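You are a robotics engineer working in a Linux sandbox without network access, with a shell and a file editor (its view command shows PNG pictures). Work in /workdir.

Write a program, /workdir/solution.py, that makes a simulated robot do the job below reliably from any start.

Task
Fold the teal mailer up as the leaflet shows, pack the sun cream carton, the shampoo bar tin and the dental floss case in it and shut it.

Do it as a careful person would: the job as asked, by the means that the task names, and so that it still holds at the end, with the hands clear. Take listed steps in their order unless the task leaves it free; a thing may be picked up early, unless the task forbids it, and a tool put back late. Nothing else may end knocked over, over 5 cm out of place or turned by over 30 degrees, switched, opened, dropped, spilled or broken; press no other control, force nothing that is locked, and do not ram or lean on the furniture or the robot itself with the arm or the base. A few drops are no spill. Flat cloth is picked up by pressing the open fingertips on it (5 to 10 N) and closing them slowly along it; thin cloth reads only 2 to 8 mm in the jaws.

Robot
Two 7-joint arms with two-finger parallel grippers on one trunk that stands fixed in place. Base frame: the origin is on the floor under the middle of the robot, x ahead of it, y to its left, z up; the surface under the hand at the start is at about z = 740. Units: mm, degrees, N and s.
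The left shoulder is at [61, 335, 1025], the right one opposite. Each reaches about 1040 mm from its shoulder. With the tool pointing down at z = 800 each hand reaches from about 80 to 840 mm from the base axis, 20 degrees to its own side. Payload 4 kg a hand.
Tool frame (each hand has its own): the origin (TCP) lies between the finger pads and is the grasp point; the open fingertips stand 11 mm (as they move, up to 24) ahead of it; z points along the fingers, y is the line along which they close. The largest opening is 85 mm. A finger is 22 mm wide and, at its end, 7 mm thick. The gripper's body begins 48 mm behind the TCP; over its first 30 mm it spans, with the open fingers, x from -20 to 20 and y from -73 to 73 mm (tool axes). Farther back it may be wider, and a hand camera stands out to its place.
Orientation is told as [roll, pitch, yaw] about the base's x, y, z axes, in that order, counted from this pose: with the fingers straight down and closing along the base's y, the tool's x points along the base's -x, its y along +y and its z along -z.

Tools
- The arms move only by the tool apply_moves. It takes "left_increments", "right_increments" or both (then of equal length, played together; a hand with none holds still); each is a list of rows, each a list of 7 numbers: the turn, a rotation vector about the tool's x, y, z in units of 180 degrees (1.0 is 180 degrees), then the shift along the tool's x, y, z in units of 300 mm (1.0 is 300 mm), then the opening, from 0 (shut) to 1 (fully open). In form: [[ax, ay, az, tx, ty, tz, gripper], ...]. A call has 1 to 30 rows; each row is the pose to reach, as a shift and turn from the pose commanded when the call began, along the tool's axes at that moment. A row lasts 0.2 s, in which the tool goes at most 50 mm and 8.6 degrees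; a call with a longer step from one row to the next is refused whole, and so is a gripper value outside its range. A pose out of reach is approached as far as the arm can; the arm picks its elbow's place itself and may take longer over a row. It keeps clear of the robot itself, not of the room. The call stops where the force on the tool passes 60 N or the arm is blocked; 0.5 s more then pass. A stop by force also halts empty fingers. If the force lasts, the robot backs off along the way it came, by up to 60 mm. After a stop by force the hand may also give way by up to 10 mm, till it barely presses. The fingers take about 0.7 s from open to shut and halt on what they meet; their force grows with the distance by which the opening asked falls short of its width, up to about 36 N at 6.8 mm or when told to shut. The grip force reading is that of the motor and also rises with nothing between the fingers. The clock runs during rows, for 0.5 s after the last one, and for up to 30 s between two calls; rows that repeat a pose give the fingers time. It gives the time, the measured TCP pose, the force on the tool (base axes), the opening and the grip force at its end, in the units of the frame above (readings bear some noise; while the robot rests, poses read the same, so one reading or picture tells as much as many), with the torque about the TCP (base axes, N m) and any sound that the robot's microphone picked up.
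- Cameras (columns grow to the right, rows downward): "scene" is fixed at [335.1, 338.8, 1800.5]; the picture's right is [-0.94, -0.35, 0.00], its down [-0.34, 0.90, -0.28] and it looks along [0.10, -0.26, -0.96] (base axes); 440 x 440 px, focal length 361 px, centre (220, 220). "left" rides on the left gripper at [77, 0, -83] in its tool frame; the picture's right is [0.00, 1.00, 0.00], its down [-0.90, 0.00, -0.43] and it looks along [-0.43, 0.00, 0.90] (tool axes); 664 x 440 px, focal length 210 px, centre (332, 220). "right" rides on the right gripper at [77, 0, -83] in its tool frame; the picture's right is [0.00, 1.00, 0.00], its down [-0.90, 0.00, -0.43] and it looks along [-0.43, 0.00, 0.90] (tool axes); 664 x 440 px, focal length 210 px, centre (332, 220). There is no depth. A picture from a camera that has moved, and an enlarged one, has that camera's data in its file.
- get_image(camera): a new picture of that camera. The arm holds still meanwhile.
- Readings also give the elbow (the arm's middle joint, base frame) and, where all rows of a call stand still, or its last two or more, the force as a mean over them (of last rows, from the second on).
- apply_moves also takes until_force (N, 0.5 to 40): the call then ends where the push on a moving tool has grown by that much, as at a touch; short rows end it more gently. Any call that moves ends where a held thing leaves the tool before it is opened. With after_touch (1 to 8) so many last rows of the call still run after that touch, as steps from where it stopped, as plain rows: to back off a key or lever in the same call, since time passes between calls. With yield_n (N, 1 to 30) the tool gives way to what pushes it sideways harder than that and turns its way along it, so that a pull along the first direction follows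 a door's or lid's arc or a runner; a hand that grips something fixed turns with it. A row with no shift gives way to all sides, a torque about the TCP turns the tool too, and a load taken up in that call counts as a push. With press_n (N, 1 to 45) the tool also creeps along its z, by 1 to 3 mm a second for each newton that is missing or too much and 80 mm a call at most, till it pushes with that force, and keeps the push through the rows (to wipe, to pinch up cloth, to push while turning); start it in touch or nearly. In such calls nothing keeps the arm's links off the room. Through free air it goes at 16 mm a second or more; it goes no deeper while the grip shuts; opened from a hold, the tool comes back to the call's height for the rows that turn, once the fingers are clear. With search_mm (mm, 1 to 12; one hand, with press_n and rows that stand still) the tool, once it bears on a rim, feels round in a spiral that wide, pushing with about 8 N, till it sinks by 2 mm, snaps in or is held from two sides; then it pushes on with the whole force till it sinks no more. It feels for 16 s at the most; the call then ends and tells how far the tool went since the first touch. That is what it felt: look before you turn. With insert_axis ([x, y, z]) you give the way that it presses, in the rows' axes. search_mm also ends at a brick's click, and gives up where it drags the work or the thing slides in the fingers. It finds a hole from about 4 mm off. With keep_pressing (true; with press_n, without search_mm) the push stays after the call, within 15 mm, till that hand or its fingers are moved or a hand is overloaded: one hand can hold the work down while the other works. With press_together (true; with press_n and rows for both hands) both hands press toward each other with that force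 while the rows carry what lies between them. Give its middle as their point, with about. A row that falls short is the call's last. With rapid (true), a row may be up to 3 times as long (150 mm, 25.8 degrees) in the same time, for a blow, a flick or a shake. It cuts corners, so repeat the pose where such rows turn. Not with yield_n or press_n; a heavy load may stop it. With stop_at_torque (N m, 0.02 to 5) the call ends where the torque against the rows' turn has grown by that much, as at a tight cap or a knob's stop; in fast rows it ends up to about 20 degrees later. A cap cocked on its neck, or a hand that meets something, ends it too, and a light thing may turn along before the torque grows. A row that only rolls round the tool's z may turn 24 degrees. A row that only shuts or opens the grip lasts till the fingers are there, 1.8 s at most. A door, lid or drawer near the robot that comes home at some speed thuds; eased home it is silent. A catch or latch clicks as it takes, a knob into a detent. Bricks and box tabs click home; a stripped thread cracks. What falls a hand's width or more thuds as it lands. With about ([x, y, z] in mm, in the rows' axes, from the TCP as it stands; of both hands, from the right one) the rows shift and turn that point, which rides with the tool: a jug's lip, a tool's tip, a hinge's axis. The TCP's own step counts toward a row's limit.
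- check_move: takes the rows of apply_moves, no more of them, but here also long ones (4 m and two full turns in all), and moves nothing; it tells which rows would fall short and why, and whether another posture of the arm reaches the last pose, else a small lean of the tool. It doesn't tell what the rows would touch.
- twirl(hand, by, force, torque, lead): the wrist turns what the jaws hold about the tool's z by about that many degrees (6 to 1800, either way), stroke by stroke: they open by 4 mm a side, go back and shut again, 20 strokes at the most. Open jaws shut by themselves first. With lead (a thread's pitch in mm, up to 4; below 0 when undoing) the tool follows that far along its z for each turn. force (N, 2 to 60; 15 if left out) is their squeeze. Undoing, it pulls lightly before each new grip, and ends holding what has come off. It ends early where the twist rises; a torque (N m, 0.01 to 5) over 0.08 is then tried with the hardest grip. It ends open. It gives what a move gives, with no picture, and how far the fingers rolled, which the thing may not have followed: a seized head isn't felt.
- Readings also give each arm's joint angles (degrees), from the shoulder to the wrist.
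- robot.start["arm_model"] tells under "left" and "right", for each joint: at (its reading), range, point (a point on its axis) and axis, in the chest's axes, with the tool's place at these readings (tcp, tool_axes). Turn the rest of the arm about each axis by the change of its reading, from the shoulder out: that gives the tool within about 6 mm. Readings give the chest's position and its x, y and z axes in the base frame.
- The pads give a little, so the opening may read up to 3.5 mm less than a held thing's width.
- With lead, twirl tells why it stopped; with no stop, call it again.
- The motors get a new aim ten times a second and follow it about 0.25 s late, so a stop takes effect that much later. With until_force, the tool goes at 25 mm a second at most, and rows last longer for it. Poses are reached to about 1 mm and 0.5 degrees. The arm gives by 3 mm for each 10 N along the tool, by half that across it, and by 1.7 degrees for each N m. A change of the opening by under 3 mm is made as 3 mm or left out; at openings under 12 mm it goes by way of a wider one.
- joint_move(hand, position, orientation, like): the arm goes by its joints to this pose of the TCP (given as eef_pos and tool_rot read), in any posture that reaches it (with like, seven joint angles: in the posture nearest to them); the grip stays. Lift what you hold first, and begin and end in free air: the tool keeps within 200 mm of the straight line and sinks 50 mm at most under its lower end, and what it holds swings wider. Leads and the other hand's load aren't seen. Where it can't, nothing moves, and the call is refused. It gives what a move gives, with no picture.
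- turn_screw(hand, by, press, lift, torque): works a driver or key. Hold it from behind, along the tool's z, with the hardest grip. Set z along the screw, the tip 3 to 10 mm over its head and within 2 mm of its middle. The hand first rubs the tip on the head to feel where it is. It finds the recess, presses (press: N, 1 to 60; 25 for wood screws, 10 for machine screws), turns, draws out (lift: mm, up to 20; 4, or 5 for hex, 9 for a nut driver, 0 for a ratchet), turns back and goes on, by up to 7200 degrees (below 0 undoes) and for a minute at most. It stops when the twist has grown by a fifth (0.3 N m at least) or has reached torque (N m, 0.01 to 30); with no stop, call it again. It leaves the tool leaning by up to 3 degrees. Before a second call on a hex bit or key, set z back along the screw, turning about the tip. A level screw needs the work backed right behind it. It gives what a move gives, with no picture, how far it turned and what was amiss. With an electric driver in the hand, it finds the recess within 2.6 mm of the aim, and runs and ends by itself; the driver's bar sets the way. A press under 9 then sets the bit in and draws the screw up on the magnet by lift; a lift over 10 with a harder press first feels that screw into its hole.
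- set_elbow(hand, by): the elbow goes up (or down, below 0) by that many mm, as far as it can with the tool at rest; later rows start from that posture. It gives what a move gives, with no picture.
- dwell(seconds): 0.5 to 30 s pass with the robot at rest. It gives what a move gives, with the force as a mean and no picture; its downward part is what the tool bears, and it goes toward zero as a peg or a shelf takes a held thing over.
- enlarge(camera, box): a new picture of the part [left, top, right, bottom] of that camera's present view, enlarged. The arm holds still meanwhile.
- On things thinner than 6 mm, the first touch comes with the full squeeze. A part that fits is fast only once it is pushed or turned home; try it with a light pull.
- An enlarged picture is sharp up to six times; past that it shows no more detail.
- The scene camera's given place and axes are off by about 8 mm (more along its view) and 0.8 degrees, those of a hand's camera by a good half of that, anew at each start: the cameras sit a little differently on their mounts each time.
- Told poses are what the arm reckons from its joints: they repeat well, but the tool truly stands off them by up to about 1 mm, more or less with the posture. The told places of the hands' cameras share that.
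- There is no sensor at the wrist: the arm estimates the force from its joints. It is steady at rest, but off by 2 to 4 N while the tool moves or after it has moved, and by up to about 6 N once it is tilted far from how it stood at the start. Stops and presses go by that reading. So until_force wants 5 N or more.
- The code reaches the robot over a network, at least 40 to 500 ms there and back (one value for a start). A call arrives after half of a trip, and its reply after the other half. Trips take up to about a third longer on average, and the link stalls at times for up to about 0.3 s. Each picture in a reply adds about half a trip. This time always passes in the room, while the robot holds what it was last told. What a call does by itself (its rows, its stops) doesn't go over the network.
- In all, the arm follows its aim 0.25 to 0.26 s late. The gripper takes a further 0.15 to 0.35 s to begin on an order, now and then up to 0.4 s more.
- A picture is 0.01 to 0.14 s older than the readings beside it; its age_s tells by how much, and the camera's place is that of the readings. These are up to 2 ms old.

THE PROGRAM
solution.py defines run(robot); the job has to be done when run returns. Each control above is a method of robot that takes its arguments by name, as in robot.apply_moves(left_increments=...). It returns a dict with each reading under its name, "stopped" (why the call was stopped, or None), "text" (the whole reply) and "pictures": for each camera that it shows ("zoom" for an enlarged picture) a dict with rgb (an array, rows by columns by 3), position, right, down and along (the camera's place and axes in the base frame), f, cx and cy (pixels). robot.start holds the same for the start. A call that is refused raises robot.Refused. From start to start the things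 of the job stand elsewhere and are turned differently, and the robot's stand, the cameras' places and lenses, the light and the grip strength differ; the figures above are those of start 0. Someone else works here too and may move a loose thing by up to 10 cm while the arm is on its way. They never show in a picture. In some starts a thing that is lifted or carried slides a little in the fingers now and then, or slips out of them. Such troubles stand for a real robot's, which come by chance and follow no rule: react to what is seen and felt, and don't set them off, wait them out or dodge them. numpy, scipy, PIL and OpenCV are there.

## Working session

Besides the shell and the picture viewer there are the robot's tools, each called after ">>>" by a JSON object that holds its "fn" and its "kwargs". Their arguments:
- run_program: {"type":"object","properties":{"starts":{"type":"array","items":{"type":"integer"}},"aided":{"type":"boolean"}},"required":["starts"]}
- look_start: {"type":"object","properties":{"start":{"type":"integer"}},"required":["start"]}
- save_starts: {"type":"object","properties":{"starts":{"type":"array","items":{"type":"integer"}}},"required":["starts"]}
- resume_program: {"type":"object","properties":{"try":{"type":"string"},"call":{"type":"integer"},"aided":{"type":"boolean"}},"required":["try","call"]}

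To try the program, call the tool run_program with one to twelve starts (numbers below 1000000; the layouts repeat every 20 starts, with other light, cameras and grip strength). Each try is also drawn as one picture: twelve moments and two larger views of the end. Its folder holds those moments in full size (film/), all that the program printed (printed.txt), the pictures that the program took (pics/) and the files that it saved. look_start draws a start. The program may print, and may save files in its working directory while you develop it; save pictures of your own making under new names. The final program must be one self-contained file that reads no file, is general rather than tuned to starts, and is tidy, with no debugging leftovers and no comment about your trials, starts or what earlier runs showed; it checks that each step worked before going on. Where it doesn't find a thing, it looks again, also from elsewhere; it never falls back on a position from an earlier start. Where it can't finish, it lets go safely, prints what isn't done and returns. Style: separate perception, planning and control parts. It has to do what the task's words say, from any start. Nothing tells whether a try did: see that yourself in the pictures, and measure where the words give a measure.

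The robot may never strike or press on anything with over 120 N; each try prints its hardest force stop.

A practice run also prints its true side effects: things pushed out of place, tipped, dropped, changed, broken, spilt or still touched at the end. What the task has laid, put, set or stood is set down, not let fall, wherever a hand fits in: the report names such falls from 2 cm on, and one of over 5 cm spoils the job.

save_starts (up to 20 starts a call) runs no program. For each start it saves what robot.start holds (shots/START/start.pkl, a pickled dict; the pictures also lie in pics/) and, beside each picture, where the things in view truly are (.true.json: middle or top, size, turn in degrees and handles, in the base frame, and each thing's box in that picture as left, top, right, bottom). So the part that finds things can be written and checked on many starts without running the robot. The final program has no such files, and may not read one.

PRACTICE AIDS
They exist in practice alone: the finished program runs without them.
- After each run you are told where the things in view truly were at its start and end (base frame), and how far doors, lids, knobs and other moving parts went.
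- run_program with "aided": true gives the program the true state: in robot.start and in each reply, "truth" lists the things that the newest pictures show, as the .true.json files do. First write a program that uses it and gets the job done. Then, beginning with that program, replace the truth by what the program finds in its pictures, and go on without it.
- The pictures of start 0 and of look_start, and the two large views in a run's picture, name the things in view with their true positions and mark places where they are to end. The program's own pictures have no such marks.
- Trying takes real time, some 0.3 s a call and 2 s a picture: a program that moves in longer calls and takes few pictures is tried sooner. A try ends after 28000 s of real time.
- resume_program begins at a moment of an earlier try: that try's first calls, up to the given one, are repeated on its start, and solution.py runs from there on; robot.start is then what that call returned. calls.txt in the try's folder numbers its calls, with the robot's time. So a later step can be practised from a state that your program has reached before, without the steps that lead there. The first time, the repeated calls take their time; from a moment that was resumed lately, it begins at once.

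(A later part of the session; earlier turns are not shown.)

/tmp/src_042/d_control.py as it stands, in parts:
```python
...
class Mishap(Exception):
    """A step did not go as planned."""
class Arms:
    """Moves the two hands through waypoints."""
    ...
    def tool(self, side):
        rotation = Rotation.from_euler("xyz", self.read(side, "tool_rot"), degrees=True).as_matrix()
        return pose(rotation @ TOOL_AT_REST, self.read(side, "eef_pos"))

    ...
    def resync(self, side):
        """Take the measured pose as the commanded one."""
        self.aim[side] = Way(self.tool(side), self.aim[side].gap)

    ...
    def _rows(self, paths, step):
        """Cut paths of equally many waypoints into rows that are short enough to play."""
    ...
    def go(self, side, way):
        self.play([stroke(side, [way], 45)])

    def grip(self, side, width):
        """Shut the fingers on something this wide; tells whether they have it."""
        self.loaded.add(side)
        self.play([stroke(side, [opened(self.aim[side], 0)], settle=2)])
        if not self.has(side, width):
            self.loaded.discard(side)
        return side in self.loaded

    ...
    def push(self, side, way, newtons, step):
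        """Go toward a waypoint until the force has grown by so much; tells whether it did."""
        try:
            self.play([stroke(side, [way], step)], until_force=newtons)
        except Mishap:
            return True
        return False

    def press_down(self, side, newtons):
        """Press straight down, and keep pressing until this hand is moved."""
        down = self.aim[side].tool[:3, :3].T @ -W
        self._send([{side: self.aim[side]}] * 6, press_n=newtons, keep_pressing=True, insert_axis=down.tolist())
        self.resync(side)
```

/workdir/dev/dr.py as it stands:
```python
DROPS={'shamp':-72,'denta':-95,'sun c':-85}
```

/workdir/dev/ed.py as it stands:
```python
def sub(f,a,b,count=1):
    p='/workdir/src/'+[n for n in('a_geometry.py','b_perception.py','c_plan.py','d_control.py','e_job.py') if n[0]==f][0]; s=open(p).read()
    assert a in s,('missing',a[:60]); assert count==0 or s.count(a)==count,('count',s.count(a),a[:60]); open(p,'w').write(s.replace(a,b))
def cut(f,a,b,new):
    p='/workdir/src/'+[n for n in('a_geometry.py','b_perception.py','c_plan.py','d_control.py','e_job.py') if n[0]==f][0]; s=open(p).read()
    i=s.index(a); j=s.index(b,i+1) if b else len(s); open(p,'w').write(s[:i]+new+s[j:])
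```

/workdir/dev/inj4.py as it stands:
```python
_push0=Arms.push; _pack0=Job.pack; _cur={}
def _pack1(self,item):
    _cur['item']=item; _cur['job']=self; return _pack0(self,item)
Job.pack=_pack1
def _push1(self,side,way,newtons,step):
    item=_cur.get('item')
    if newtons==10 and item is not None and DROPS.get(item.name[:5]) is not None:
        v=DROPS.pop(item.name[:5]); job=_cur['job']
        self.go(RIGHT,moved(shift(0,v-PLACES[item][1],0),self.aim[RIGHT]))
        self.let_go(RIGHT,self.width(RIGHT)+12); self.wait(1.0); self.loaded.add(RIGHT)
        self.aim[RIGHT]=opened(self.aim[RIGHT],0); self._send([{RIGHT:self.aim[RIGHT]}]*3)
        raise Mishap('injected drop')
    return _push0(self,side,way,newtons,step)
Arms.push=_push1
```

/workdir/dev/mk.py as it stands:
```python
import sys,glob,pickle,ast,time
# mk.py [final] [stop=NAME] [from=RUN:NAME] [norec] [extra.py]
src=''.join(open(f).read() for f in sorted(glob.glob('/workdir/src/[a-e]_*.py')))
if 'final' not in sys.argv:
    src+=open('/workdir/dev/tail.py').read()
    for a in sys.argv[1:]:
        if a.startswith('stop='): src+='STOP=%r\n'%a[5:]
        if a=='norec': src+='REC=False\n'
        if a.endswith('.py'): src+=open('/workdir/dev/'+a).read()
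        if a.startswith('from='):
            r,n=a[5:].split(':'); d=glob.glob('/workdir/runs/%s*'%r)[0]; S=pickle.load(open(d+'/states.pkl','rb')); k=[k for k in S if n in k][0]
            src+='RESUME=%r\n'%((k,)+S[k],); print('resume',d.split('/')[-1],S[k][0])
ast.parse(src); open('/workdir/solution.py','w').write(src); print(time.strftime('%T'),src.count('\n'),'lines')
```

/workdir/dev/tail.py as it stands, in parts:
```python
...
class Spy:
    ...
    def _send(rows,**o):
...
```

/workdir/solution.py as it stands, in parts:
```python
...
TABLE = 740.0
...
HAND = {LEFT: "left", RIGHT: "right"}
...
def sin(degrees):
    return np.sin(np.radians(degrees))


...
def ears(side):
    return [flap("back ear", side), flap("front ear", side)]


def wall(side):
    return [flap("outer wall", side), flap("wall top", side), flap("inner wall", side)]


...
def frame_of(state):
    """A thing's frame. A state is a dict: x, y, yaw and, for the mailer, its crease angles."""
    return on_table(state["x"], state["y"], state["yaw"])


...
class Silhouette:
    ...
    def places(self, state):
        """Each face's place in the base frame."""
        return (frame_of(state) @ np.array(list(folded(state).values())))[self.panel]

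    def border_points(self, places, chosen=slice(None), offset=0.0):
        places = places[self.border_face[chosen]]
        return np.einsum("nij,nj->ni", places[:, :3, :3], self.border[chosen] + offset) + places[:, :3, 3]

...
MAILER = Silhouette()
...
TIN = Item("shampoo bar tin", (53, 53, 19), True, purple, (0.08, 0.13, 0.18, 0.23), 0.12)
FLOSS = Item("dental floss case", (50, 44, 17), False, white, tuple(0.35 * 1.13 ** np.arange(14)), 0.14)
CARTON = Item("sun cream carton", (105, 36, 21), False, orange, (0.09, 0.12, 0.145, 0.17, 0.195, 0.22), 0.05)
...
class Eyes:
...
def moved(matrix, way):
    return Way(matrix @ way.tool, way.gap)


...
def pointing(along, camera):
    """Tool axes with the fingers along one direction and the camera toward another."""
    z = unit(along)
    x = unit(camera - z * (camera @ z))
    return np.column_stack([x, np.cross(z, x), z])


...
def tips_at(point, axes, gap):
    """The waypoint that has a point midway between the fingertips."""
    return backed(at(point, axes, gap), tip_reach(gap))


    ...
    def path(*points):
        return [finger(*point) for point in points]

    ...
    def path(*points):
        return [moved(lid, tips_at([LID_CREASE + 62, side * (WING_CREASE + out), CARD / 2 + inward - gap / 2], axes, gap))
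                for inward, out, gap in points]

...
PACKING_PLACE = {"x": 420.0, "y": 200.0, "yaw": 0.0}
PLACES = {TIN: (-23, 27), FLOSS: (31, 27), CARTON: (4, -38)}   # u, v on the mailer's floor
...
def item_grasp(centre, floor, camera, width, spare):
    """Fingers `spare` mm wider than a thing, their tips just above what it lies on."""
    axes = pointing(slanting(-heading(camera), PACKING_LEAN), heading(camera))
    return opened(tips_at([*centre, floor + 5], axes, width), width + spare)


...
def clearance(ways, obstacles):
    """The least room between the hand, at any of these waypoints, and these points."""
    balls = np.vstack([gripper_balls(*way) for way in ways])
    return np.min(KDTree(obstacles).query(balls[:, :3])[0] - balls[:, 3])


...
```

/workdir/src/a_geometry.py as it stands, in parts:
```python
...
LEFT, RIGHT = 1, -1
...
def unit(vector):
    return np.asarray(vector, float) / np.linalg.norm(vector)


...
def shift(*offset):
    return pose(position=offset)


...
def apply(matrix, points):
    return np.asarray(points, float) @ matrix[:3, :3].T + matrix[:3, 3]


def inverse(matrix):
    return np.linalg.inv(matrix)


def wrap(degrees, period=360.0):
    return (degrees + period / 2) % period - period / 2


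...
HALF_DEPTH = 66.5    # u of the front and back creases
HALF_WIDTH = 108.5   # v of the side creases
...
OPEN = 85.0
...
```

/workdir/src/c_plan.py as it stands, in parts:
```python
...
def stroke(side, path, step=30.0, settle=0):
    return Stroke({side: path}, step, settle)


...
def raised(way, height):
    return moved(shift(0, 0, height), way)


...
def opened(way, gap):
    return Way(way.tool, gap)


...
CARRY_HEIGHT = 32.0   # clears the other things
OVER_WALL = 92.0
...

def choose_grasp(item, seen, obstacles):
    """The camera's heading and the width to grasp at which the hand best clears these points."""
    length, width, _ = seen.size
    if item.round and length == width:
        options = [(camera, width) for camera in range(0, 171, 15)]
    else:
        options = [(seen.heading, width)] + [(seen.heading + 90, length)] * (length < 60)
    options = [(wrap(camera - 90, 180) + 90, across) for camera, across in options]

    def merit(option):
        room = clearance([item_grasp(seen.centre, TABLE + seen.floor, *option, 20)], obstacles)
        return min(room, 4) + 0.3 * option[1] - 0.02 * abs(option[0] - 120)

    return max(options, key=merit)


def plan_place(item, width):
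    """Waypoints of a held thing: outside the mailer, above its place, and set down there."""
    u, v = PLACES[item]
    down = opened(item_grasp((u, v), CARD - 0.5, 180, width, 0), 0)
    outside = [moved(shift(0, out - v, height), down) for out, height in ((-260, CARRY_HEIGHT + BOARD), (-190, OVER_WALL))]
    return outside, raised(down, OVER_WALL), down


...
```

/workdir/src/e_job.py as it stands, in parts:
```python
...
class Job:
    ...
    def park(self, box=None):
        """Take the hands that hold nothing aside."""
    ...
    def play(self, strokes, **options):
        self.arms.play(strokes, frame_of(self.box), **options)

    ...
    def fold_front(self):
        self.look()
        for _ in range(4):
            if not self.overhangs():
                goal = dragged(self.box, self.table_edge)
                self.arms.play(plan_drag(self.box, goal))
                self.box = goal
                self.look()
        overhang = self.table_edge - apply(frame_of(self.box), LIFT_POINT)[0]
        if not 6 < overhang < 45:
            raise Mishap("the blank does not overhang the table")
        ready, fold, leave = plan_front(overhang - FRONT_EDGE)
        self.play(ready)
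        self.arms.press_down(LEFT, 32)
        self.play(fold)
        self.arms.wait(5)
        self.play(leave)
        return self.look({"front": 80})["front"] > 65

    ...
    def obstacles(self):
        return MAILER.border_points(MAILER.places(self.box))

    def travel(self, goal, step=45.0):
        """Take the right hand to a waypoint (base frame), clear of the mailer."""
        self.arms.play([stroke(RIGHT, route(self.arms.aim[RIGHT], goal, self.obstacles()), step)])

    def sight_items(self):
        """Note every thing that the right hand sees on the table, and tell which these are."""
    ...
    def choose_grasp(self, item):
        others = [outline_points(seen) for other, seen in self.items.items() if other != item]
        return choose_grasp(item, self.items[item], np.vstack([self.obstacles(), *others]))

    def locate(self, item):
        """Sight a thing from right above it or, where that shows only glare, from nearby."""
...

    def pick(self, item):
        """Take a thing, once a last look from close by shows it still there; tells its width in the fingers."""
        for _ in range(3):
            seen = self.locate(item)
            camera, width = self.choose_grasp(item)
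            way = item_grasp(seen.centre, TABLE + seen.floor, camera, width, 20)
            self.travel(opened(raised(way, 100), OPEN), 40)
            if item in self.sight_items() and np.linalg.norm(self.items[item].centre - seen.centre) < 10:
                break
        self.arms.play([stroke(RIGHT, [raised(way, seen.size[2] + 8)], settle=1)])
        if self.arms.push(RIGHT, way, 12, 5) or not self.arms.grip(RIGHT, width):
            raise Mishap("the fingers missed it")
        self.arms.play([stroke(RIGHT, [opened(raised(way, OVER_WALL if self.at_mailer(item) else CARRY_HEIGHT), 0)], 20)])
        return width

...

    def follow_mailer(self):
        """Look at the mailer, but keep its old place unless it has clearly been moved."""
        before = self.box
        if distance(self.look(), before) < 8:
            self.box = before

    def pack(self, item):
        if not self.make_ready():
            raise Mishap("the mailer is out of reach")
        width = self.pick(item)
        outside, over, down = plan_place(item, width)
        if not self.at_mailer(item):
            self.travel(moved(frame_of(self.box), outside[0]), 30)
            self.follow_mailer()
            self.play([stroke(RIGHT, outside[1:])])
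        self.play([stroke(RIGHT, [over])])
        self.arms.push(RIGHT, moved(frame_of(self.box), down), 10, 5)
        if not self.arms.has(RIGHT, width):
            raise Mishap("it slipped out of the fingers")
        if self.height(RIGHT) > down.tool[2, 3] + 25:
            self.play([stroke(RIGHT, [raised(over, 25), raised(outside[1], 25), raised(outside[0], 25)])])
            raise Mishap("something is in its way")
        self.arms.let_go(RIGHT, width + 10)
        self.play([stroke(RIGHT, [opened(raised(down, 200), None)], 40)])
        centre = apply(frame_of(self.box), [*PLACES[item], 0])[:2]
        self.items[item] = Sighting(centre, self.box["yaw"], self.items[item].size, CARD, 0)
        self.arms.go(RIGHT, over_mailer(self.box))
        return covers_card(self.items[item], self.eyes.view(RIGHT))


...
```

```bash
cd /workdir/dev; python3 mk.py final; cat > /tmp/t.py <<'E'
import sys; sys.path.insert(0,'/workdir')
from solution import *
box={**PACKING_PLACE,'front':90,'back':89,'lid':-21,**{k:90 for s in HAND for k in ears(s)+wall(s)}}
obs=MAILER.border_points(MAILER.places(box))
for item,w in ((TIN,53),(FLOSS,50),(CARTON,36)):
  for spare in (10,20):
    print(item.name,spare,[ (uv,round(clearance([item_grasp(np.array(uv)+[420,200],TABLE+3,180,w,spare)],obs),1)) for uv in (PLACES[item],(0,0),(-38,0),(38,0),(20,-20),(0,-30),(0,-45),(0,-60))])
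for u,v in ((-40,-78),(40,-78),(0,-78),(-40,0),(40,0),(40,78),(-30,-70),(30,-70)):
  print(u,v,[round(clearance([moved(frame_of(box),tips_at([u,v,20],pointing([sin(a),sin(v/k),-1],-U),0))],obs),1) for k in (3,4,6) for a in (0,8,u/4)])
E
python3 /tmp/t.py
```

```text
10:44:08 1604 lines
shampoo bar tin 10 [((-23, 27), np.float64(-1.2)), ((0, 0), np.float64(24.8)), ((-38, 0), np.float64(-0.5)), ((38, 0), np.float64(17.7)), ((20, -20), np.float64(5.6)), ((0, -30), np.float64(-4.2)), ((0, -45), np.float64(-15.2)), ((0, -60), np.float64(-12.4))]
shampoo bar tin 20 [((-23, 27), np.float64(-3.9)), ((0, 0), np.float64(22.1)), ((-38, 0), np.float64(-0.5)), ((38, 0), np.float64(17.7)), ((20, -20), np.float64(2.5)), ((0, -30), np.float64(-6.6)), ((0, -45), np.float64(-12.2)), ((0, -60), np.float64(-15.0))]
dental floss case 10 [((31, 27), np.float64(0.1)), ((0, 0), np.float64(25.1)), ((-38, 0), np.float64(0.0)), ((38, 0), np.float64(18.1)), ((20, -20), np.float64(6.7)), ((0, -30), np.float64(-3.1)), ((0, -45), np.float64(-15.7)), ((0, -60), np.float64(-12.7))]
dental floss case 20 [((31, 27), np.float64(-2.7)), ((0, 0), np.float64(23.2)), ((-38, 0), np.float64(-0.0)), ((38, 0), np.float64(18.1)), ((20, -20), np.float64(3.5)), ((0, -30), np.float64(-5.8)), ((0, -45), np.float64(-11.8)), ((0, -60), np.float64(-14.0))]
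sun cream carton 10 [((4, -38), np.float64(-5.8)), ((0, 0), np.float64(26.0)), ((-38, 0), np.float64(-0.1)), ((38, 0), np.float64(19.6)), ((20, -20), np.float64(12.0)), ((0, -30), np.float64(2.0)), ((0, -45), np.float64(-12.7)), ((0, -60), np.float64(-15.2))]
sun cream carton 20 [((4, -38), np.float64(-8.7)), ((0, 0), np.float64(26.0)), ((-38, 0), np.float64(0.1)), ((38, 0), np.float64(19.6)), ((20, -20), np.float64(8.4)), ((0, -30), np.float64(-1.4)), ((0, -45), np.float64(-14.3)), ((0, -60), np.float64(-13.4))]
-40 -78 [np.float64(4.8), np.float64(-2.6), np.float64(4.5), np.float64(-0.2), np.float64(-1.6), np.float64(-0.4), np.float64(-5.6), np.float64(-5.7), np.float64(-5.7)]
40 -78 [np.float64(4.8), np.float64(4.7), np.float64(4.5), np.float64(-0.2), np.float64(-0.3), np.float64(-0.4), np.float64(-5.6), np.float64(-5.6), np.float64(-5.7)]
0 -78 [np.float64(5.0), np.float64(4.7), np.float64(5.0), np.float64(0.1), np.float64(-0.1), np.float64(0.1), np.float64(-5.1), np.float64(-5.3), np.float64(-5.1)]
-40 0 [np.float64(7.8), np.float64(0.2), np.float64(17.0), np.float64(7.8), np.float64(0.2), np.float64(17.0), np.float64(7.8), np.float64(0.2), np.float64(17.0)]
40 0 [np.float64(9.1), np.float64(16.5), np.float64(18.2), np.float64(9.1), np.float64(16.5), np.float64(18.2), np.float64(9.1), np.float64(16.5), np.float64(18.2)]
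40 78 [np.float64(4.8), np.float64(4.7), np.float64(4.5), np.float64(-0.2), np.float64(-0.3), np.float64(-0.4), np.float64(-5.6), np.float64(-5.6), np.float64(-5.7)]
-30 -70 [np.float64(10.5), np.float64(7.8), np.float64(10.2), np.float64(5.4), np.float64(4.8), np.float64(5.0), np.float64(-0.2), np.float64(-0.8), np.float64(-0.5)]
30 -70 [np.float64(10.5), np.float64(10.2), np.float64(10.2), np.float64(5.4), np.float64(5.0), np.float64(5.0), np.float64(-0.2), np.float64(-0.5), np.float64(-0.5)]
```

```bash
cd /workdir/dev; cp -r ../src /tmp/src_064; cat > /tmp/e.py <<'E'
from ed import *
cut('c','def choose_grasp','def plan_place','''def choose_grasp(item, seen, obstacles, about):
    """The camera's heading, within 90 degrees of `about`, and the width at which a grasp best clears these points."""
    length, width, _ = seen.size
    if item.round and length == width:
        options = [(camera, width) for camera in range(0, 171, 15)]
    else:
        options = [(seen.heading, width)] + [(seen.heading + 90, length)] * (length < 60)
    options = [(wrap(camera - about, 180) + about, across) for camera, across in options]

    def merit(option):
        room = clearance([item_grasp(seen.centre, TABLE + seen.floor, *option, 20)], obstacles)
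        return min(room, 4) + 0.3 * option[1] - 0.02 * abs(option[0] - max(120, about))

    return max(options, key=merit)


def plan_draw_in(item, place):
    """For a thing that lies at this u, v in the mailer: the shut fingers over it, and its way to where they can grasp it."""
    u, v = np.clip(place, (-40, -76), (40, 76))
    goal = 0.8 * PLACES[item][0], min(PLACES[item][1], -18)
    return tips_at([u, v, OVER_WALL], pointing([sin(u / 4), sin(v / 3), -1], -U), 0), np.array([*(goal - place), 0])


''')
cut('d','    def press_down',None,'''    def press_down(self, side, newtons, slide=np.zeros(3), **options):
        """Press straight down, and then slide this far."""
        start = self.aim[side]
        rows = self._rows({side: [start] * 5 + [moved(shift(*slide), start)]}, 8)
        self._send(rows, press_n=newtons, insert_axis=(start.tool[:3, :3].T @ -W).tolist(), **options)
        self.resync(side)
''')
sub('e','self.arms.press_down(LEFT, 32)','self.arms.press_down(LEFT, 32, keep_pressing=True)')
sub('e','''        return choose_grasp(item, self.items[item], np.vstack([self.obstacles(), *others]))
''','''        return choose_grasp(item, self.items[item], np.vstack([self.obstacles(), *others]),
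                            180 if self.in_mailer(item) else 90)
''')
cut('e','    def pick(self','    def follow_mailer','''    def place_of(self, item):
        """A thing's u and v."""
        return apply(inverse(frame_of(self.box)), [*self.items[item].centre, TABLE])[:2]

    def in_mailer(self, item):
        return bool(np.all(np.abs(self.place_of(item)) < [HALF_DEPTH, HALF_WIDTH]))

    def at_mailer(self, item):
        u, v = self.place_of(item)
        return abs(u) < 160 and v > -190

    def draw_in(self, item):
        """Draw a thing that has fallen into the mailer off its walls; tells whether the open hand now fits round it."""
        for _ in range(4):
            over, slide = plan_draw_in(item, self.place_of(item))
            if np.linalg.norm(slide) < 10:
                return True
            over = moved(frame_of(self.box), over)
            self.travel(raised(over, 60))
            self.arms.go(RIGHT, over)
            if self.arms.push(RIGHT, raised(over, 10 - OVER_WALL), 6, 5):
                self.arms.press_down(RIGHT, 7, frame_of(self.box)[:3, :3] @ slide)
            self.arms.go(RIGHT, raised(self.arms.aim[RIGHT], 160))
            self.follow_mailer()
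            self.locate(item)
        return False

    def pick(self, item):
        """Take a located thing, once a last look from close by shows it still there; tells its width in the fingers."""
        for again in range(3):
            seen = self.locate(item) if again else self.items[item]
            camera, width = self.choose_grasp(item)
            way = item_grasp(seen.centre, TABLE + seen.floor, camera, width, 12 if self.in_mailer(item) else 20)
            self.travel(opened(raised(way, 100), OPEN), 40)
            if item in self.sight_items() and np.linalg.norm(self.items[item].centre - seen.centre) < 10:
                break
        free_above = OVER_WALL if self.at_mailer(item) else seen.size[2] + 8
        self.arms.play([stroke(RIGHT, [raised(way, free_above)], settle=1)])
        if self.arms.push(RIGHT, way, 12, 5) or not self.arms.grip(RIGHT, width):
            raise Mishap("the fingers missed it")
        self.arms.play([stroke(RIGHT, [opened(raised(way, OVER_WALL if self.at_mailer(item) else CARRY_HEIGHT), 0)], 20)])
        return width

''')
sub('e','''        width = self.pick(item)
''','''        self.locate(item)
        if self.in_mailer(item) and not self.draw_in(item):
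            print(f"The {item.name} stays where it fell in the mailer")
            return self.in_mailer(item)
        width = self.pick(item)
''')
E
PYTHONPATH=. python3 /tmp/e.py; python3 mk.py "from=064_start44:pack the shampoo" "stop=fold the tuck" inj4.py dr.py
```

```text
resume 064_start44 165
10:44:57 1763 lines
```

>>> {"fn": "resume_program", "kwargs": {"try": "064_start44", "call": 165, "aided": true}}

```text
start 44: the program ran to its end; ended at 760 s after 242 calls; force stops 0; side effects: post sun was dropped, not set down; sun cream carton was let fall 9 cm into its place; picture: runs/067_start44/film.png
truly, at the start (base frame, mm): teal mailer middle [474.0, 240.0, 741.0], turned -61.0 degrees; sun cream carton middle [429.0, -153.0, 756.0], turned -86.0 degrees; teal mailer inside top [477.0, 242.0, 743.0], turned -61.0 degrees; shampoo bar tin middle [508.0, -140.0, 755.0], turned -97.0 degrees; dental floss case middle [594.0, -159.0, 754.0], turned -83.0 degrees; teal mailer back wall middle [564.0, 289.0, 741.0], turned to -0.0 degrees (shut 90.0, open 0.0); teal mailer right outer wall middle [543.0, 113.0, 741.0], turned to 0.0 degrees (shut 90.0, open 0.0); teal mailer front wall middle [384.0, 191.0, 741.0], turned to 0.0 degrees (shut 90.0, open 0.0); teal mailer right back ear middle [628.0, 170.0, 741.0], turned to 0.0 degrees (shut 90.0, open 0.0); toiletry board middle [514.0, -152.0, 745.0], turned -89.0 degrees; teal mailer right front ear middle [449.0, 73.0, 741.0], turned to -0.0 degrees (shut 90.0, open 0.0); teal mailer right wall top middle [562.0, 78.0, 741.0], turned to 0.0 degrees (shut 90.0, open 0.0); teal mailer left outer wall middle [404.0, 367.0, 741.0], turned to 0.0 degrees (shut 90.0, open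 0.0); teal mailer left back ear middle [498.0, 407.0, 741.0], turned to 0.0 degrees (shut 90.0, open 0.0); teal mailer right inner wall middle [581.0, 43.0, 741.0], turned to 0.0 degrees (shut 90.0, open 0.0); teal mailer lid middle [653.0, 338.0, 741.0], turned to 0.0 degrees (shut 90.0, open 0.0)
truly, at the end (base frame, mm): teal mailer middle [420.0, 200.0, 741.0], turned -89.0 degrees; sun cream carton middle [428.0, 165.0, 753.0], turned 0.0 degrees; teal mailer inside top [424.0, 200.0, 743.0], turned -89.0 degrees; shampoo bar tin middle [399.0, 228.0, 752.0], turned -37.0 degrees; dental floss case middle [455.0, 228.0, 751.0], turned 1.0 degrees; teal mailer tuck flap middle [548.0, 201.0, 966.0], turned to -0.0 degrees (shut 90.0, open 0.0); teal mailer lid middle [512.0, 201.0, 875.0], turned to -21.1 degrees (shut 90.0, open 0.0); teal mailer left lid wing middle [510.0, 325.0, 875.0], turned to 0.3 degrees (shut 90.0, open 0.0); teal mailer right lid wing middle [513.0, 76.0, 876.0], turned to 0.8 degrees (shut 90.0, open 0.0); teal mailer right wall top middle [421.0, 95.0, 814.0], turned to 93.1 degrees (shut 90.0, open 0.0); teal mailer left wall top middle [419.0, 305.0, 814.0], turned to 92.7 degrees (shut 90.0, open 0.0); teal mailer right inner wall middle [421.0, 98.0, 778.0], turned to 86.3 degrees (shut 90.0, open 0.0); teal mailer left outer wall middle [419.0, 308.0, 778.0], turned to 89.6 degrees (shut 90.0, open 0.0); teal mailer right outer wall middle [421.0, 91.0, 778.0], turned to 89.6 degrees (shut 90.0, open 0.0); teal mailer left inner wall middle [419.0, 301.0, 778.0], turned to 86.7 degrees (shut 90.0, open 0.0); teal mailer right back ear middle [458.0, 95.0, 777.0], turned to 89.6 degrees (shut 90.0, open 0.0)
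truly, parts that move: teal mailer back wall turns from 90 (shut) to 0 (open) degrees: -0 at the start, -0 to 89.3 on the way, 89.3 at the end; teal mailer right outer wall turns from 90 (shut) to 0 (open) degrees: 0 at the start, 0 to 89.6 on the way, 89.6 at the end; teal mailer front wall turns from 90 (shut) to 0 (open) degrees: 0 at the start, 0 to 90.1 on the way, 90.1 at the end; teal mailer right back ear turns from 90 (shut) to 0 (open) degrees: 0 at the start, 0 to 89.6 on the way, 89.6 at the end; teal mailer right front ear turns from 90 (shut) to 0 (open) degrees: -0 at the start, -0 to 89.6 on the way, 89.6 at the end; teal mailer right wall top turns from 90 (shut) to 0 (open) degrees: 0 at the start, 0 to 93.1 on the way, 93.1 at the end; teal mailer left outer wall turns from 90 (shut) to 0 (open) degrees: 0 at the start, 0 to 89.6 on the way, 89.6 at the end; teal mailer left back ear turns from 90 (shut) to 0 (open) degrees: 0 at the start, 0 to 89.6 on the way, 89.6 at the end
Could not pack the shampoo bar tin: injected drop
Could not pack the dental floss case: injected drop
Could not pack the sun cream carton: injected drop
Could not pack the sun cream carton: the fingers missed it
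```

```bash
cd /workdir/dev; W=150 ./lg 067 "!!|==|pick|draw|thud" | head -90
```

```text
## 067_start44
== pack the shampoo bar tin call 165 t=341 edge 312
172 pick R[85 -339 42] F[0 -1 0] w74  
173 pick R[86 -338 15] F[0 0 1] w74  
174 pick R[86 -339 10] F[-1 0 0] w52 inhand[-3 0 15] t0  
175 pick R[86 -340 42] F[-1 0 -1] w52 inhand[-3 0 15] t0  
181 pack R[-24 -71 103] F[-1 1 -2] w64 thud 
!! Could not pack the shampoo bar tin: injected drop
205 draw_in R[-24 -71 93] F[-1 -1 -1] w0  
206 draw_in R[-24 -71 25] F[1 -1 1] w0 e15  stopped in row 16 (right hand): the force on the tool changed by as much as
207 draw_in R[-20 -24 25] F[-2 -3 7] w0 e6  
208 draw_in R[-20 -24 40] F[-1 0 -2] w0 e145 q[59 86 -52 1 58 115 121]  
219 draw_in R[-19 -30 92] F[0 0 0] w0  
220 draw_in R[-19 -30 24] F[0 0 1] w0 e14  stopped in row 16 (right hand): the force on the tool changed by as much as
221 draw_in R[-18 -19 24] F[1 -4 7] w0 [-3 0 0 0]  
222 draw_in R[-18 -18 179] F[-1 0 0] w0 e5  
242 pick R[-18 -19 102] F[0 -1 0] w65  
243 pick R[-19 -19 11] F[0 1 1] w65  
244 pick R[-18 -19 9] F[0 1 1] w52 [-3 -1 0 0] inhand[-2 0 16] t0  
245 pick R[-18 -19 100] F[0 0 0] w52 inhand[-2 -1 16] t0  
== pack the dental floss case call 251 t=484 edge 312
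256 pick R[171 -359 39] F[0 0 1] w70  
257 pick R[171 -359 15] F[0 1 0] w70  
258 pick R[171 -359 10] F[0 1 1] w50 inhand[-2 0 16] t0  
259 pick R[171 -360 42] F[1 0 0] w50 inhand[-2 0 16] t0  
!! Could not pack the dental floss case: injected drop
285 draw_in R[31 -49 92] F[0 0 -1] w0  
286 draw_in R[31 -49 23] F[0 0 2] w0 e13  stopped in row 16 (right hand): the force on the tool changed by as much as
287 draw_in R[27 -18 23] F[0 -3 7] w0  
288 draw_in R[26 -17 177] F[0 0 0] w0 e5  
297 draw_in R[27 -30 92] F[-1 -1 0] w0  
298 draw_in R[28 -30 22] F[-1 0 1] w0 e12  stopped in row 17 (right hand): the force on the tool changed by as much as
299 draw_in R[27 -20 22] F[1 -2 8] w0  
300 draw_in R[26 -19 176] F[0 1 0] w0 e6  
308 pick R[26 -22 102] F[-1 1 -2] w62 rFE=90  
309 pick R[26 -22 10] F[1 1 0] w62  
310 pick R[27 -22 7] F[1 0 0] w50 inhand[1 -1 16] t180  
311 pick R[26 -22 99] F[1 0 -2] w50 inhand[0 0 16] t180  
== pack the sun cream carton call 317 t=601 edge 312
322 pick R[4 -355 44] F[0 1 1] w56  
323 pick R[5 -355 15] F[-1 0 1] w56  
324 pick R[5 -356 12] F[-1 0 1] w36 inhand[0 0 17] t0  
325 pick R[4 -356 43] F[-1 1 0] w36 inhand[0 0 18] t0  
!! Could not pack the sun cream carton: injected drop
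355 draw_in R[3 -52 91] F[0 0 1] w0  
356 draw_in R[3 -53 25] F[0 0 1] w0 e15  stopped in row 16 (right hand): the force on the tool changed by as much as
357 draw_in R[5 -39 26] F[-1 -2 9] w0 [-3 1 0 0]  
358 draw_in R[5 -39 180] F[-1 0 0] w0 e6 q[52 70 -58 18 62 115 115]  
365 draw_in R[3 -49 92] F[0 1 0] w0  
366 draw_in R[4 -50 26] F[0 0 2] w0 e16  stopped in row 16 (right hand): the force on the tool changed by as much as
367 draw_in R[5 -38 27] F[-1 -1 10] w0 [-3 2 0 0]  
368 draw_in R[4 -37 182] F[0 -1 0] w0 e5 q[51 69 -59 20 62 115 114]  
376 pick R[2 -46 102] F[0 1 1] w48  
377 pick R[3 -46 32] F[1 0 1] w48 e22 rW=93 rI=86  stopped in row 18 (right hand): the force on the tool changed by as much as
!! Could not pack the sun cream carton: the fingers missed it
387 draw_in R[3 -50 91] F[0 1 0] w0  
388 draw_in R[3 -49 25] F[0 0 2] w0 e15  stopped in row 16 (right hand): the force on the tool changed by as much as
389 draw_in R[4 -39 26] F[0 -3 7] w0 [-3 1 0 0]  
390 draw_in R[3 -37 181] F[0 0 -1] w0 e5 q[51 69 -61 19 63 115 114]  
398 pick R[3 -44 102] F[-1 0 1] w48  
399 pick R[3 -43 9] F[1 1 0] w48 [-4 -3 1 0]  
400 pick R[4 -43 8] F[1 1 0] w36 inhand[0 -1 17] t180  
401 pick R[3 -43 100] F[0 1 -1] w36 inhand[0 0 18] t180  
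== end t=760 lG=0 rG=1 lW=93 rW=93 lO=90 rO=90 lI=87 lBE=90 rI=86 rBE=90 T=-0 L=-21 B=89 F=90 lFE=90 rFE=90 sun c[7 -35 13] shamp[-21 28 12] denta[35 
```

```bash
cd /workdir/dev; cat > /tmp/e.py <<'E'
from ed import *
cut('c','def plan_draw_in','def plan_place','''def off_walls(item):
    """The u and v in the mailer at which the open hand fits round a thing, beside those packed before it."""
    u, v = PLACES[item]
    return np.array([0.8 * u, min(0.9 * v, -18)])


def plan_draw_in(item, place):
    """For a thing that lies at this u and v: the shut fingers over it, and their slide that draws it off the walls."""
    u, v = np.clip(place, (-40, -76), (40, 76))
    slide = np.append(off_walls(item) - place, 0)
    return tips_at([u, v, OVER_WALL], pointing([sin(u / 4), sin(v / 3), -1], -U), 0), slide + 5 * unit(slide)


''')
cut('e','    def draw_in','    def pick(','''    def draw_in(self, item):
        """Draw a thing that has fallen into the mailer off its walls; tells whether the open hand now fits round it."""
        for _ in range(4):
            if np.linalg.norm(self.place_of(item) - off_walls(item)) < 9:
                return True
            over, slide = plan_draw_in(item, self.place_of(item))
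            self.park()
            self.play([stroke(LEFT, [raised(over, 130), over], 45)])
            if self.arms.push(LEFT, moved(frame_of(self.box), raised(over, 10 - OVER_WALL)), 6, 5):
                self.arms.press_down(LEFT, 7, frame_of(self.box)[:3, :3] @ slide)
            self.arms.go(LEFT, raised(self.arms.aim[LEFT], 200))
            self.follow_mailer()
            self.locate(item)
        return False

''')
E
PYTHONPATH=. python3 /tmp/e.py; echo "DROPS={'shamp':-92,'denta':-82,'sun c':-101}" > dr.py; python3 mk.py "from=064_start44:pack the shampoo" "stop=fold the tuck" inj4.py dr.py
```

```text
resume 064_start44 165
10:50:51 1768 lines
```

>>> {"fn": "resume_program", "kwargs": {"try": "064_start44", "call": 165, "aided": true}}

```text
start 44: the program ran to its end; ended at 694 s after 195 calls; force stops 0; side effects: post sun was dropped, not set down; sun cream carton was let fall 7 cm into its place; picture: runs/068_start44/film.png
truly, at the start (base frame, mm): teal mailer middle [474.0, 240.0, 741.0], turned -61.0 degrees; sun cream carton middle [429.0, -153.0, 756.0], turned -86.0 degrees; teal mailer inside top [477.0, 242.0, 743.0], turned -61.0 degrees; shampoo bar tin middle [508.0, -140.0, 755.0], turned -97.0 degrees; dental floss case middle [594.0, -159.0, 754.0], turned -83.0 degrees; teal mailer back wall middle [564.0, 289.0, 741.0], turned to -0.0 degrees (shut 90.0, open 0.0); teal mailer right outer wall middle [543.0, 113.0, 741.0], turned to 0.0 degrees (shut 90.0, open 0.0); teal mailer front wall middle [384.0, 191.0, 741.0], turned to 0.0 degrees (shut 90.0, open 0.0); teal mailer right back ear middle [628.0, 170.0, 741.0], turned to 0.0 degrees (shut 90.0, open 0.0); toiletry board middle [514.0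, -152.0, 745.0], turned -89.0 degrees; teal mailer right front ear middle [449.0, 73.0, 741.0], turned to -0.0 degrees (shut 90.0, open 0.0); teal mailer right wall top middle [562.0, 78.0, 741.0], turned to 0.0 degrees (shut 90.0, open 0.0); teal mailer left outer wall middle [404.0, 367.0, 741.0], turned to 0.0 degrees (shut 90.0, open 0.0); teal mailer left back ear middle [498.0, 407.0, 741.0], turned to 0.0 degrees (shut 90.0, open 0.0); teal mailer right inner wall middle [581.0, 43.0, 741.0], turned to 0.0 degrees (shut 90.0, open 0.0); teal mailer lid middle [653.0, 338.0, 741.0], turned to 0.0 degrees (shut 90.0, open 0.0)
truly, at the end (base frame, mm): teal mailer middle [422.0, 213.0, 741.0], turned -90.0 degrees; sun cream carton middle [428.0, 166.0, 753.0], turned -2.0 degrees; teal mailer inside top [426.0, 213.0, 743.0], turned -90.0 degrees; shampoo bar tin middle [401.0, 240.0, 752.0], turned 38.0 degrees; dental floss case middle [457.0, 241.0, 751.0], turned 0.0 degrees; teal mailer tuck flap middle [549.0, 213.0, 966.0], turned to -0.0 degrees (shut 90.0, open 0.0); teal mailer lid middle [513.0, 213.0, 875.0], turned to -20.9 degrees (shut 90.0, open 0.0); teal mailer right lid wing middle [513.0, 89.0, 876.0], turned to 0.8 degrees (shut 90.0, open 0.0); teal mailer left lid wing middle [513.0, 338.0, 876.0], turned to 0.3 degrees (shut 90.0, open 0.0); teal mailer left wall top middle [422.0, 318.0, 814.0], turned to 92.7 degrees (shut 90.0, open 0.0); teal mailer right wall top middle [422.0, 108.0, 814.0], turned to 90.8 degrees (shut 90.0, open 0.0); teal mailer left outer wall middle [422.0, 322.0, 778.0], turned to 89.6 degrees (shut 90.0, open 0.0); teal mailer left inner wall middle [422.0, 315.0, 778.0], turned to 86.7 degrees (shut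 90.0, open 0.0); teal mailer left front ear middle [386.0, 318.0, 777.0], turned to 89.6 degrees (shut 90.0, open 0.0); teal mailer back wall middle [489.0, 213.0, 778.0], turned to 89.3 degrees (shut 90.0, open 0.0); teal mailer right back ear middle [459.0, 108.0, 777.0], turned to 89.6 degrees (shut 90.0, open 0.0)
truly, parts that move: teal mailer back wall turns from 90 (shut) to 0 (open) degrees: -0 at the start, -0 to 89.3 on the way, 89.3 at the end; teal mailer right outer wall turns from 90 (shut) to 0 (open) degrees: 0 at the start, 0 to 89.6 on the way, 89.6 at the end; teal mailer front wall turns from 90 (shut) to 0 (open) degrees: 0 at the start, 0 to 90.1 on the way, 90.1 at the end; teal mailer right back ear turns from 90 (shut) to 0 (open) degrees: 0 at the start, 0 to 89.6 on the way, 89.6 at the end; teal mailer right front ear turns from 90 (shut) to 0 (open) degrees: -0 at the start, -0 to 89.6 on the way, 89.6 at the end; teal mailer right wall top turns from 90 (shut) to 0 (open) degrees: 0 at the start, 0 to 90.8 on the way, 90.8 at the end; teal mailer left outer wall turns from 90 (shut) to 0 (open) degrees: 0 at the start, 0 to 89.6 on the way, 89.6 at the end; teal mailer left back ear turns from 90 (shut) to 0 (open) degrees: 0 at the start, 0 to 89.6 on the way, 89.6 at the end
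Could not pack the shampoo bar tin: injected drop
Could not pack the dental floss case: injected drop
Could not pack the sun cream carton: injected drop
The sun cream carton stays where it fell in the mailer
```

```bash
cd /workdir/dev; W=150 ./lg 068 "!!|==|pick.*(stop|inhand.* e)|draw|thud|park.* e[0-9]" | head -70
```

```text
## 068_start44
== pack the shampoo bar tin call 165 t=341 edge 312
!! Could not pack the shampoo bar tin: injected drop
205 draw_in L[-25 -41 93] F[-1 0 1] w0  
206 draw_in L[-25 -41 24] F[-2 -1 1] w0 e14  stopped in row 16 (left hand): the force on the tool changed by as much as 
207 draw_in L[-17 -15 23] F[-2 -2 7] w0  
208 draw_in L[-16 -15 221] F[-1 1 0] w0  
== pack the dental floss case call 227 t=446 edge 312
!! Could not pack the dental floss case: injected drop
261 draw_in L[30 -42 91] F[-1 -1 1] w0  
262 draw_in L[31 -42 22] F[-1 1 2] w0 e12  stopped in row 16 (left hand): the force on the tool changed by as much as 
263 draw_in L[27 -15 22] F[-1 -3 9] w0  
264 draw_in L[25 -13 218] F[-1 0 0] w0 e5  
265 park L[-2 244 231] F[-1 -1 0] w85 e4  
== pack the sun cream carton call 283 t=545 edge 312
!! Could not pack the sun cream carton: injected drop
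322 draw_in L[2 -59 92] F[-1 0 0] w0  
323 draw_in L[2 -59 25] F[-1 1 3] w0 e15  stopped in row 16 (left hand): the force on the tool changed by as much as 
324 draw_in L[3 -29 22] F[0 0 1] w0  
325 draw_in L[3 -29 223] F[-1 1 0] w0  
332 draw_in L[3 -54 91] F[-1 -1 1] w0  
333 draw_in L[3 -54 25] F[-2 1 2] w0 e15  stopped in row 16 (left hand): the force on the tool changed by as much as 
334 draw_in L[4 -29 24] F[0 0 3] w0 [-4 1 0 0]  
335 draw_in L[5 -30 223] F[-1 1 -1] w0  
342 draw_in L[1 -50 93] F[-2 1 1] w0  
343 draw_in L[1 -49 25] F[-1 1 3] w0 e15  stopped in row 16 (left hand): the force on the tool changed by as much as 
344 draw_in L[2 -31 25] F[-2 -1 8] w0 [-3 2 0 0]  
345 draw_in L[2 -30 221] F[-2 0 0] w0  
352 draw_in L[3 -44 92] F[-1 0 0] w0  
353 draw_in L[3 -43 25] F[-1 1 1] w0 e15  stopped in row 16 (left hand): the force on the tool changed by as much as 
354 draw_in L[4 -32 24] F[-1 -2 7] w0 [-2 11 0 0]  
355 draw_in L[2 -31 221] F[0 0 0] w0 e4  
!! The sun cream carton stays where it fell in the mailer
== end t=693 lG=0 rG=1 lW=93 rW=91 lO=90 rO=90 lI=87 lBE=90 rI=89 rBE=90 T=-0 L=-21 B=89 F=90 rFE=90 lFE=90 sun c[6 -47 13] shamp[-21 27 12] denta[35 
```

```bash
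cd /workdir/dev; cat > inj5.py <<'E'
_ps=plan_shut; _cuts=[7,14]
_play=Arms.play
def plan_shut():
    a,b=_ps()
    if _cuts: a=a[:_cuts.pop(0)]+['boom']
    return a,b
def _p(self,strokes,frame=np.eye(4),**o):
    for s in strokes:
        if s=='boom': raise Mishap('injected')
        _play(self,[s],frame,**o)
Arms.play=_p
E
python3 mk.py "from=064_start44:shut the" inj5.py
```

```text
resume 064_start44 253
10:55:27 1763 lines
```

>>> {"fn": "resume_program", "kwargs": {"try": "064_start44", "call": 253, "aided": true}}

```text
start 44: the program ran to its end; ended at 620 s after 75 calls; force stops 0; side effects: none; picture: runs/069_start44/film.png
truly, at the start (base frame, mm): teal mailer middle [474.0, 240.0, 741.0], turned -61.0 degrees; sun cream carton middle [429.0, -153.0, 756.0], turned -86.0 degrees; teal mailer inside top [477.0, 242.0, 743.0], turned -61.0 degrees; shampoo bar tin middle [508.0, -140.0, 755.0], turned -97.0 degrees; dental floss case middle [594.0, -159.0, 754.0], turned -83.0 degrees; teal mailer back wall middle [564.0, 289.0, 741.0], turned to -0.0 degrees (shut 90.0, open 0.0); teal mailer right outer wall middle [543.0, 113.0, 741.0], turned to 0.0 degrees (shut 90.0, open 0.0); teal mailer front wall middle [384.0, 191.0, 741.0], turned to 0.0 degrees (shut 90.0, open 0.0); teal mailer right back ear middle [628.0, 170.0, 741.0], turned to 0.0 degrees (shut 90.0, open 0.0); toiletry board middle [514.0, -152.0, 745.0], turned -89.0 degrees; teal mailer right front ear middle [449.0, 73.0, 741.0], turned to -0.0 degrees (shut 90.0, open 0.0); teal mailer right wall top middle [562.0, 78.0, 741.0], turned to 0.0 degrees (shut 90.0, open 0.0); teal mailer left outer wall middle [404.0, 367.0, 741.0], turned to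 0.0 degrees (shut 90.0, open 0.0); teal mailer left back ear middle [498.0, 407.0, 741.0], turned to 0.0 degrees (shut 90.0, open 0.0); teal mailer right inner wall middle [581.0, 43.0, 741.0], turned to 0.0 degrees (shut 90.0, open 0.0); teal mailer lid middle [653.0, 338.0, 741.0], turned to 0.0 degrees (shut 90.0, open 0.0)
truly, at the end (base frame, mm): toiletry board middle [514.0, -152.0, 745.0], turned -89.0 degrees; teal mailer back wall middle [447.0, 234.0, 778.0], turned to 91.0 degrees (shut 90.0, open 0.0); teal mailer front wall middle [449.0, 101.0, 778.0], turned to 89.3 degrees (shut 90.0, open 0.0); teal mailer lid middle [448.0, 168.0, 812.0], turned to 91.0 degrees (shut 90.0, open 0.0); teal mailer right wall top middle [553.0, 170.0, 815.0], turned to 89.6 degrees (shut 90.0, open 0.0); teal mailer left wall top middle [343.0, 166.0, 814.0], turned to 91.4 degrees (shut 90.0, open 0.0); teal mailer left lid wing middle [351.0, 167.0, 785.0], turned to 89.2 degrees (shut 90.0, open 0.0); teal mailer right inner wall middle [549.0, 170.0, 779.0], turned to 89.8 degrees (shut 90.0, open 0.0); teal mailer left inner wall middle [347.0, 166.0, 778.0], turned to 88.0 degrees (shut 90.0, open 0.0); teal mailer right outer wall middle [556.0, 170.0, 778.0], turned to 89.6 degrees (shut 90.0, open 0.0); teal mailer left outer wall middle [339.0, 166.0, 778.0], turned to 89.6 degrees (shut 90.0, open 0.0)
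truly, parts that move: teal mailer back wall turns from 90 (shut) to 0 (open) degrees: -0 at the start, -0 to 91.1 on the way, 91 at the end; teal mailer right outer wall turns from 90 (shut) to 0 (open) degrees: 0 at the start, 0 to 89.6 on the way, 89.6 at the end; teal mailer front wall turns from 90 (shut) to 0 (open) degrees: 0 at the start, 0 to 91 on the way, 89.3 at the end; teal mailer right back ear turns from 90 (shut) to 0 (open) degrees: 0 at the start, 0 to 89.6 on the way, 89.6 at the end; teal mailer right front ear turns from 90 (shut) to 0 (open) degrees: -0 at the start, -0 to -0 on the way, -0 at the end; teal mailer right wall top turns from 90 (shut) to 0 (open) degrees: 0 at the start, 0 to 90.8 on the way, 89.6 at the end; teal mailer left outer wall turns from 90 (shut) to 0 (open) degrees: 0 at the start, 0 to 89.6 on the way, 89.6 at the end; teal mailer left back ear turns from 90 (shut) to 0 (open) degrees: 0 at the start, 0 to 89.6 on the way, 89.6 at the end
Could not shut the lid: injected
Could not shut the lid: injected
The mailer is folded, packed and shut.
```

```bash
cd /workdir/dev; W=170 ./lg 069 "!!|==|shut|LOOK|back_off" | head -80
```

```text
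## 069_start44
== shut the lid call 253 t=500 edge 312
258 LOOK fit_ 1: s0.90 err[-1.4 -0.1 0.3] lG=94/89 0.2s
263 LOOK fit_ 2: s0.87 err[0.7 -0.3 0.5] 0.2s
264 shut L[113 0 86] F[1 2 0] w82 R[-77 -1 51] F[1 2 0] w60 [-1 0 0 0]  
265 shut R[-71 0 51] F[0 2 0] w60 [0 0 0 0]  
266 shut L[85 -1 87] F[3 2 0] w82 L=-11 [-1 0 0 0]  
267 shut L[66 -1 87] F[2 0 0] w83 L=7  
268 shut L[59 -1 85] F[4 0 1] w83 L=20 [-1 -1 0 0]  
269 shut L[54 -1 82] F[4 1 2] w83 L=34 [-2 -1 0 0]  
270 shut L[48 -1 78] F[3 1 3] w79 L=49  
!! Could not shut the lid: injected
271 back_off L[50 -1 78] F[2 2 2] w86 L=46  
272 back_off L[105 0 120] F[1 1 0] w85 L=24 [-1 0 0 0]  
273 back_off L[104 0 233] F[1 0 1] w85  
274 back_off R[-77 0 53] F[1 2 0] w80  
275 back_off R[-144 0 71] F[1 1 0] w80  
276 back_off R[-144 0 237] F[2 1 -1] w80  
280 LOOK fit_ 2: s0.88 err[0.6 0.3 0.4] L=21/24 T=57/57 0.4s
281 shut L[112 1 86] F[2 2 0] w82 R[-78 0 50] F[1 1 0] w60  
282 shut R[-71 1 50] F[1 1 0] w60  
283 shut L[84 2 87] F[1 0 0] w82  
284 shut L[65 1 87] F[1 1 1] w82  
285 shut L[58 2 84] F[0 1 -1] w82  
286 shut L[53 2 82] F[0 0 1] w82 L=35 [-3 0 1 0]  
287 shut L[47 1 77] F[1 0 3] w79 L=49  
288 shut L[46 1 77] F[3 1 3] w77  
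289 shut R[-85 0 153] F[0 1 -1] w60  
290 shut R[-78 0 134] F[-1 2 1] w60 T=76 L=52  
291 shut R[-67 0 121] F[-1 2 2] w61 T=92 [-1 0 1 0]  
292 shut R[-52 0 113] F[-2 2 1] w61 T=108 L=54 [2 0 1 0]  
293 shut L[46 2 75] F[5 1 0] w77 R[-54 0 95] F[-3 1 3] w61 L=61 [4 0 1 0]  
294 shut L[45 1 73] F[5 1 1] w76 R[-55 0 94] F[-2 1 2] w61  
!! Could not shut the lid: injected
295 back_off L[46 2 76] F[2 1 3] w85 T=104 L=59 [7 0 1 0]  
296 back_off L[98 1 122] F[0 1 0] w85 T=92 [22 0 1 0]  
297 back_off L[98 2 233] F[0 1 0] w85  
298 back_off R[-60 1 96] F[1 2 0] w82 T=62 L=34 [25 -1 1 0]  
299 back_off R[-128 0 114] F[1 1 0] w82  
300 back_off R[-127 0 238] F[2 1 1] w82  
304 LOOK fit_ 2: s0.88 err[0.6 0.8 0.0] L=32/34 T=62/62 0.4s
305 shut L[113 0 85] F[2 1 0] w82 R[-77 1 49] F[1 0 0] w59 [-1 -1 0 0]  
306 shut R[-71 0 50] F[1 0 0] w59 [0 -1 0 0]  
307 shut L[85 1 86] F[1 0 -1] w82  
308 shut L[65 1 86] F[0 0 0] w82  
309 shut L[58 0 84] F[0 1 0] w82  
310 shut L[53 1 80] F[1 0 0] w82 L=38 [-1 -1 0 0]  
311 shut L[48 0 76] F[0 0 3] w79 L=52  
312 shut L[46 1 76] F[1 0 2] w76  
313 shut R[-85 0 153] F[2 2 1] w59  
314 shut R[-78 0 133] F[1 1 1] w60 T=72 L=54  
315 shut R[-66 1 120] F[0 1 0] w60 T=89 [1 -1 0 0]  
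316 shut R[-52 0 112] F[-2 1 2] w60 T=108 [2 -1 0 0]  
317 shut L[47 0 74] F[4 1 -1] w77 R[-54 0 96] F[-5 2 4] w60 L=63 [4 -2 0 0]  
318 shut L[46 0 72] F[5 1 -1] w75 R[-55 0 94] F[-4 1 3] w60  
319 shut L[44 -1 72] F[5 0 4] w73 R[-59 1 92] F[1 2 0] w59 T=104 L=66 [3 -2 0 0]  
320 shut R[-127 1 140] F[1 1 0] w59 [2 -1 0 0]  
321 shut L[41 1 60] F[1 2 3] w66 T=91 L=89 [1 -1 0 0]  
322 shut L[41 0 60] F[1 3 7] w64 T=89 L=91  
324 shut L[88 0 149] F[0 1 -1] w66  
328 LOOK fit_ 2: s0.89 err[0.8 0.2 0.3] L=89/91 T=89/89 lG=90/89 rG=90/89 0.4s
!! The mailer is folded, packed and shut.
== end t=619 rG=89 lG=89 rW=90 lW=91 rO=90 lO=90 rI=90 lI=88 rBE=90 T=89 F=89 B=91 L=91 sun c[4 -38 13] shamp[-18 28 12] denta[40 25 11]
```

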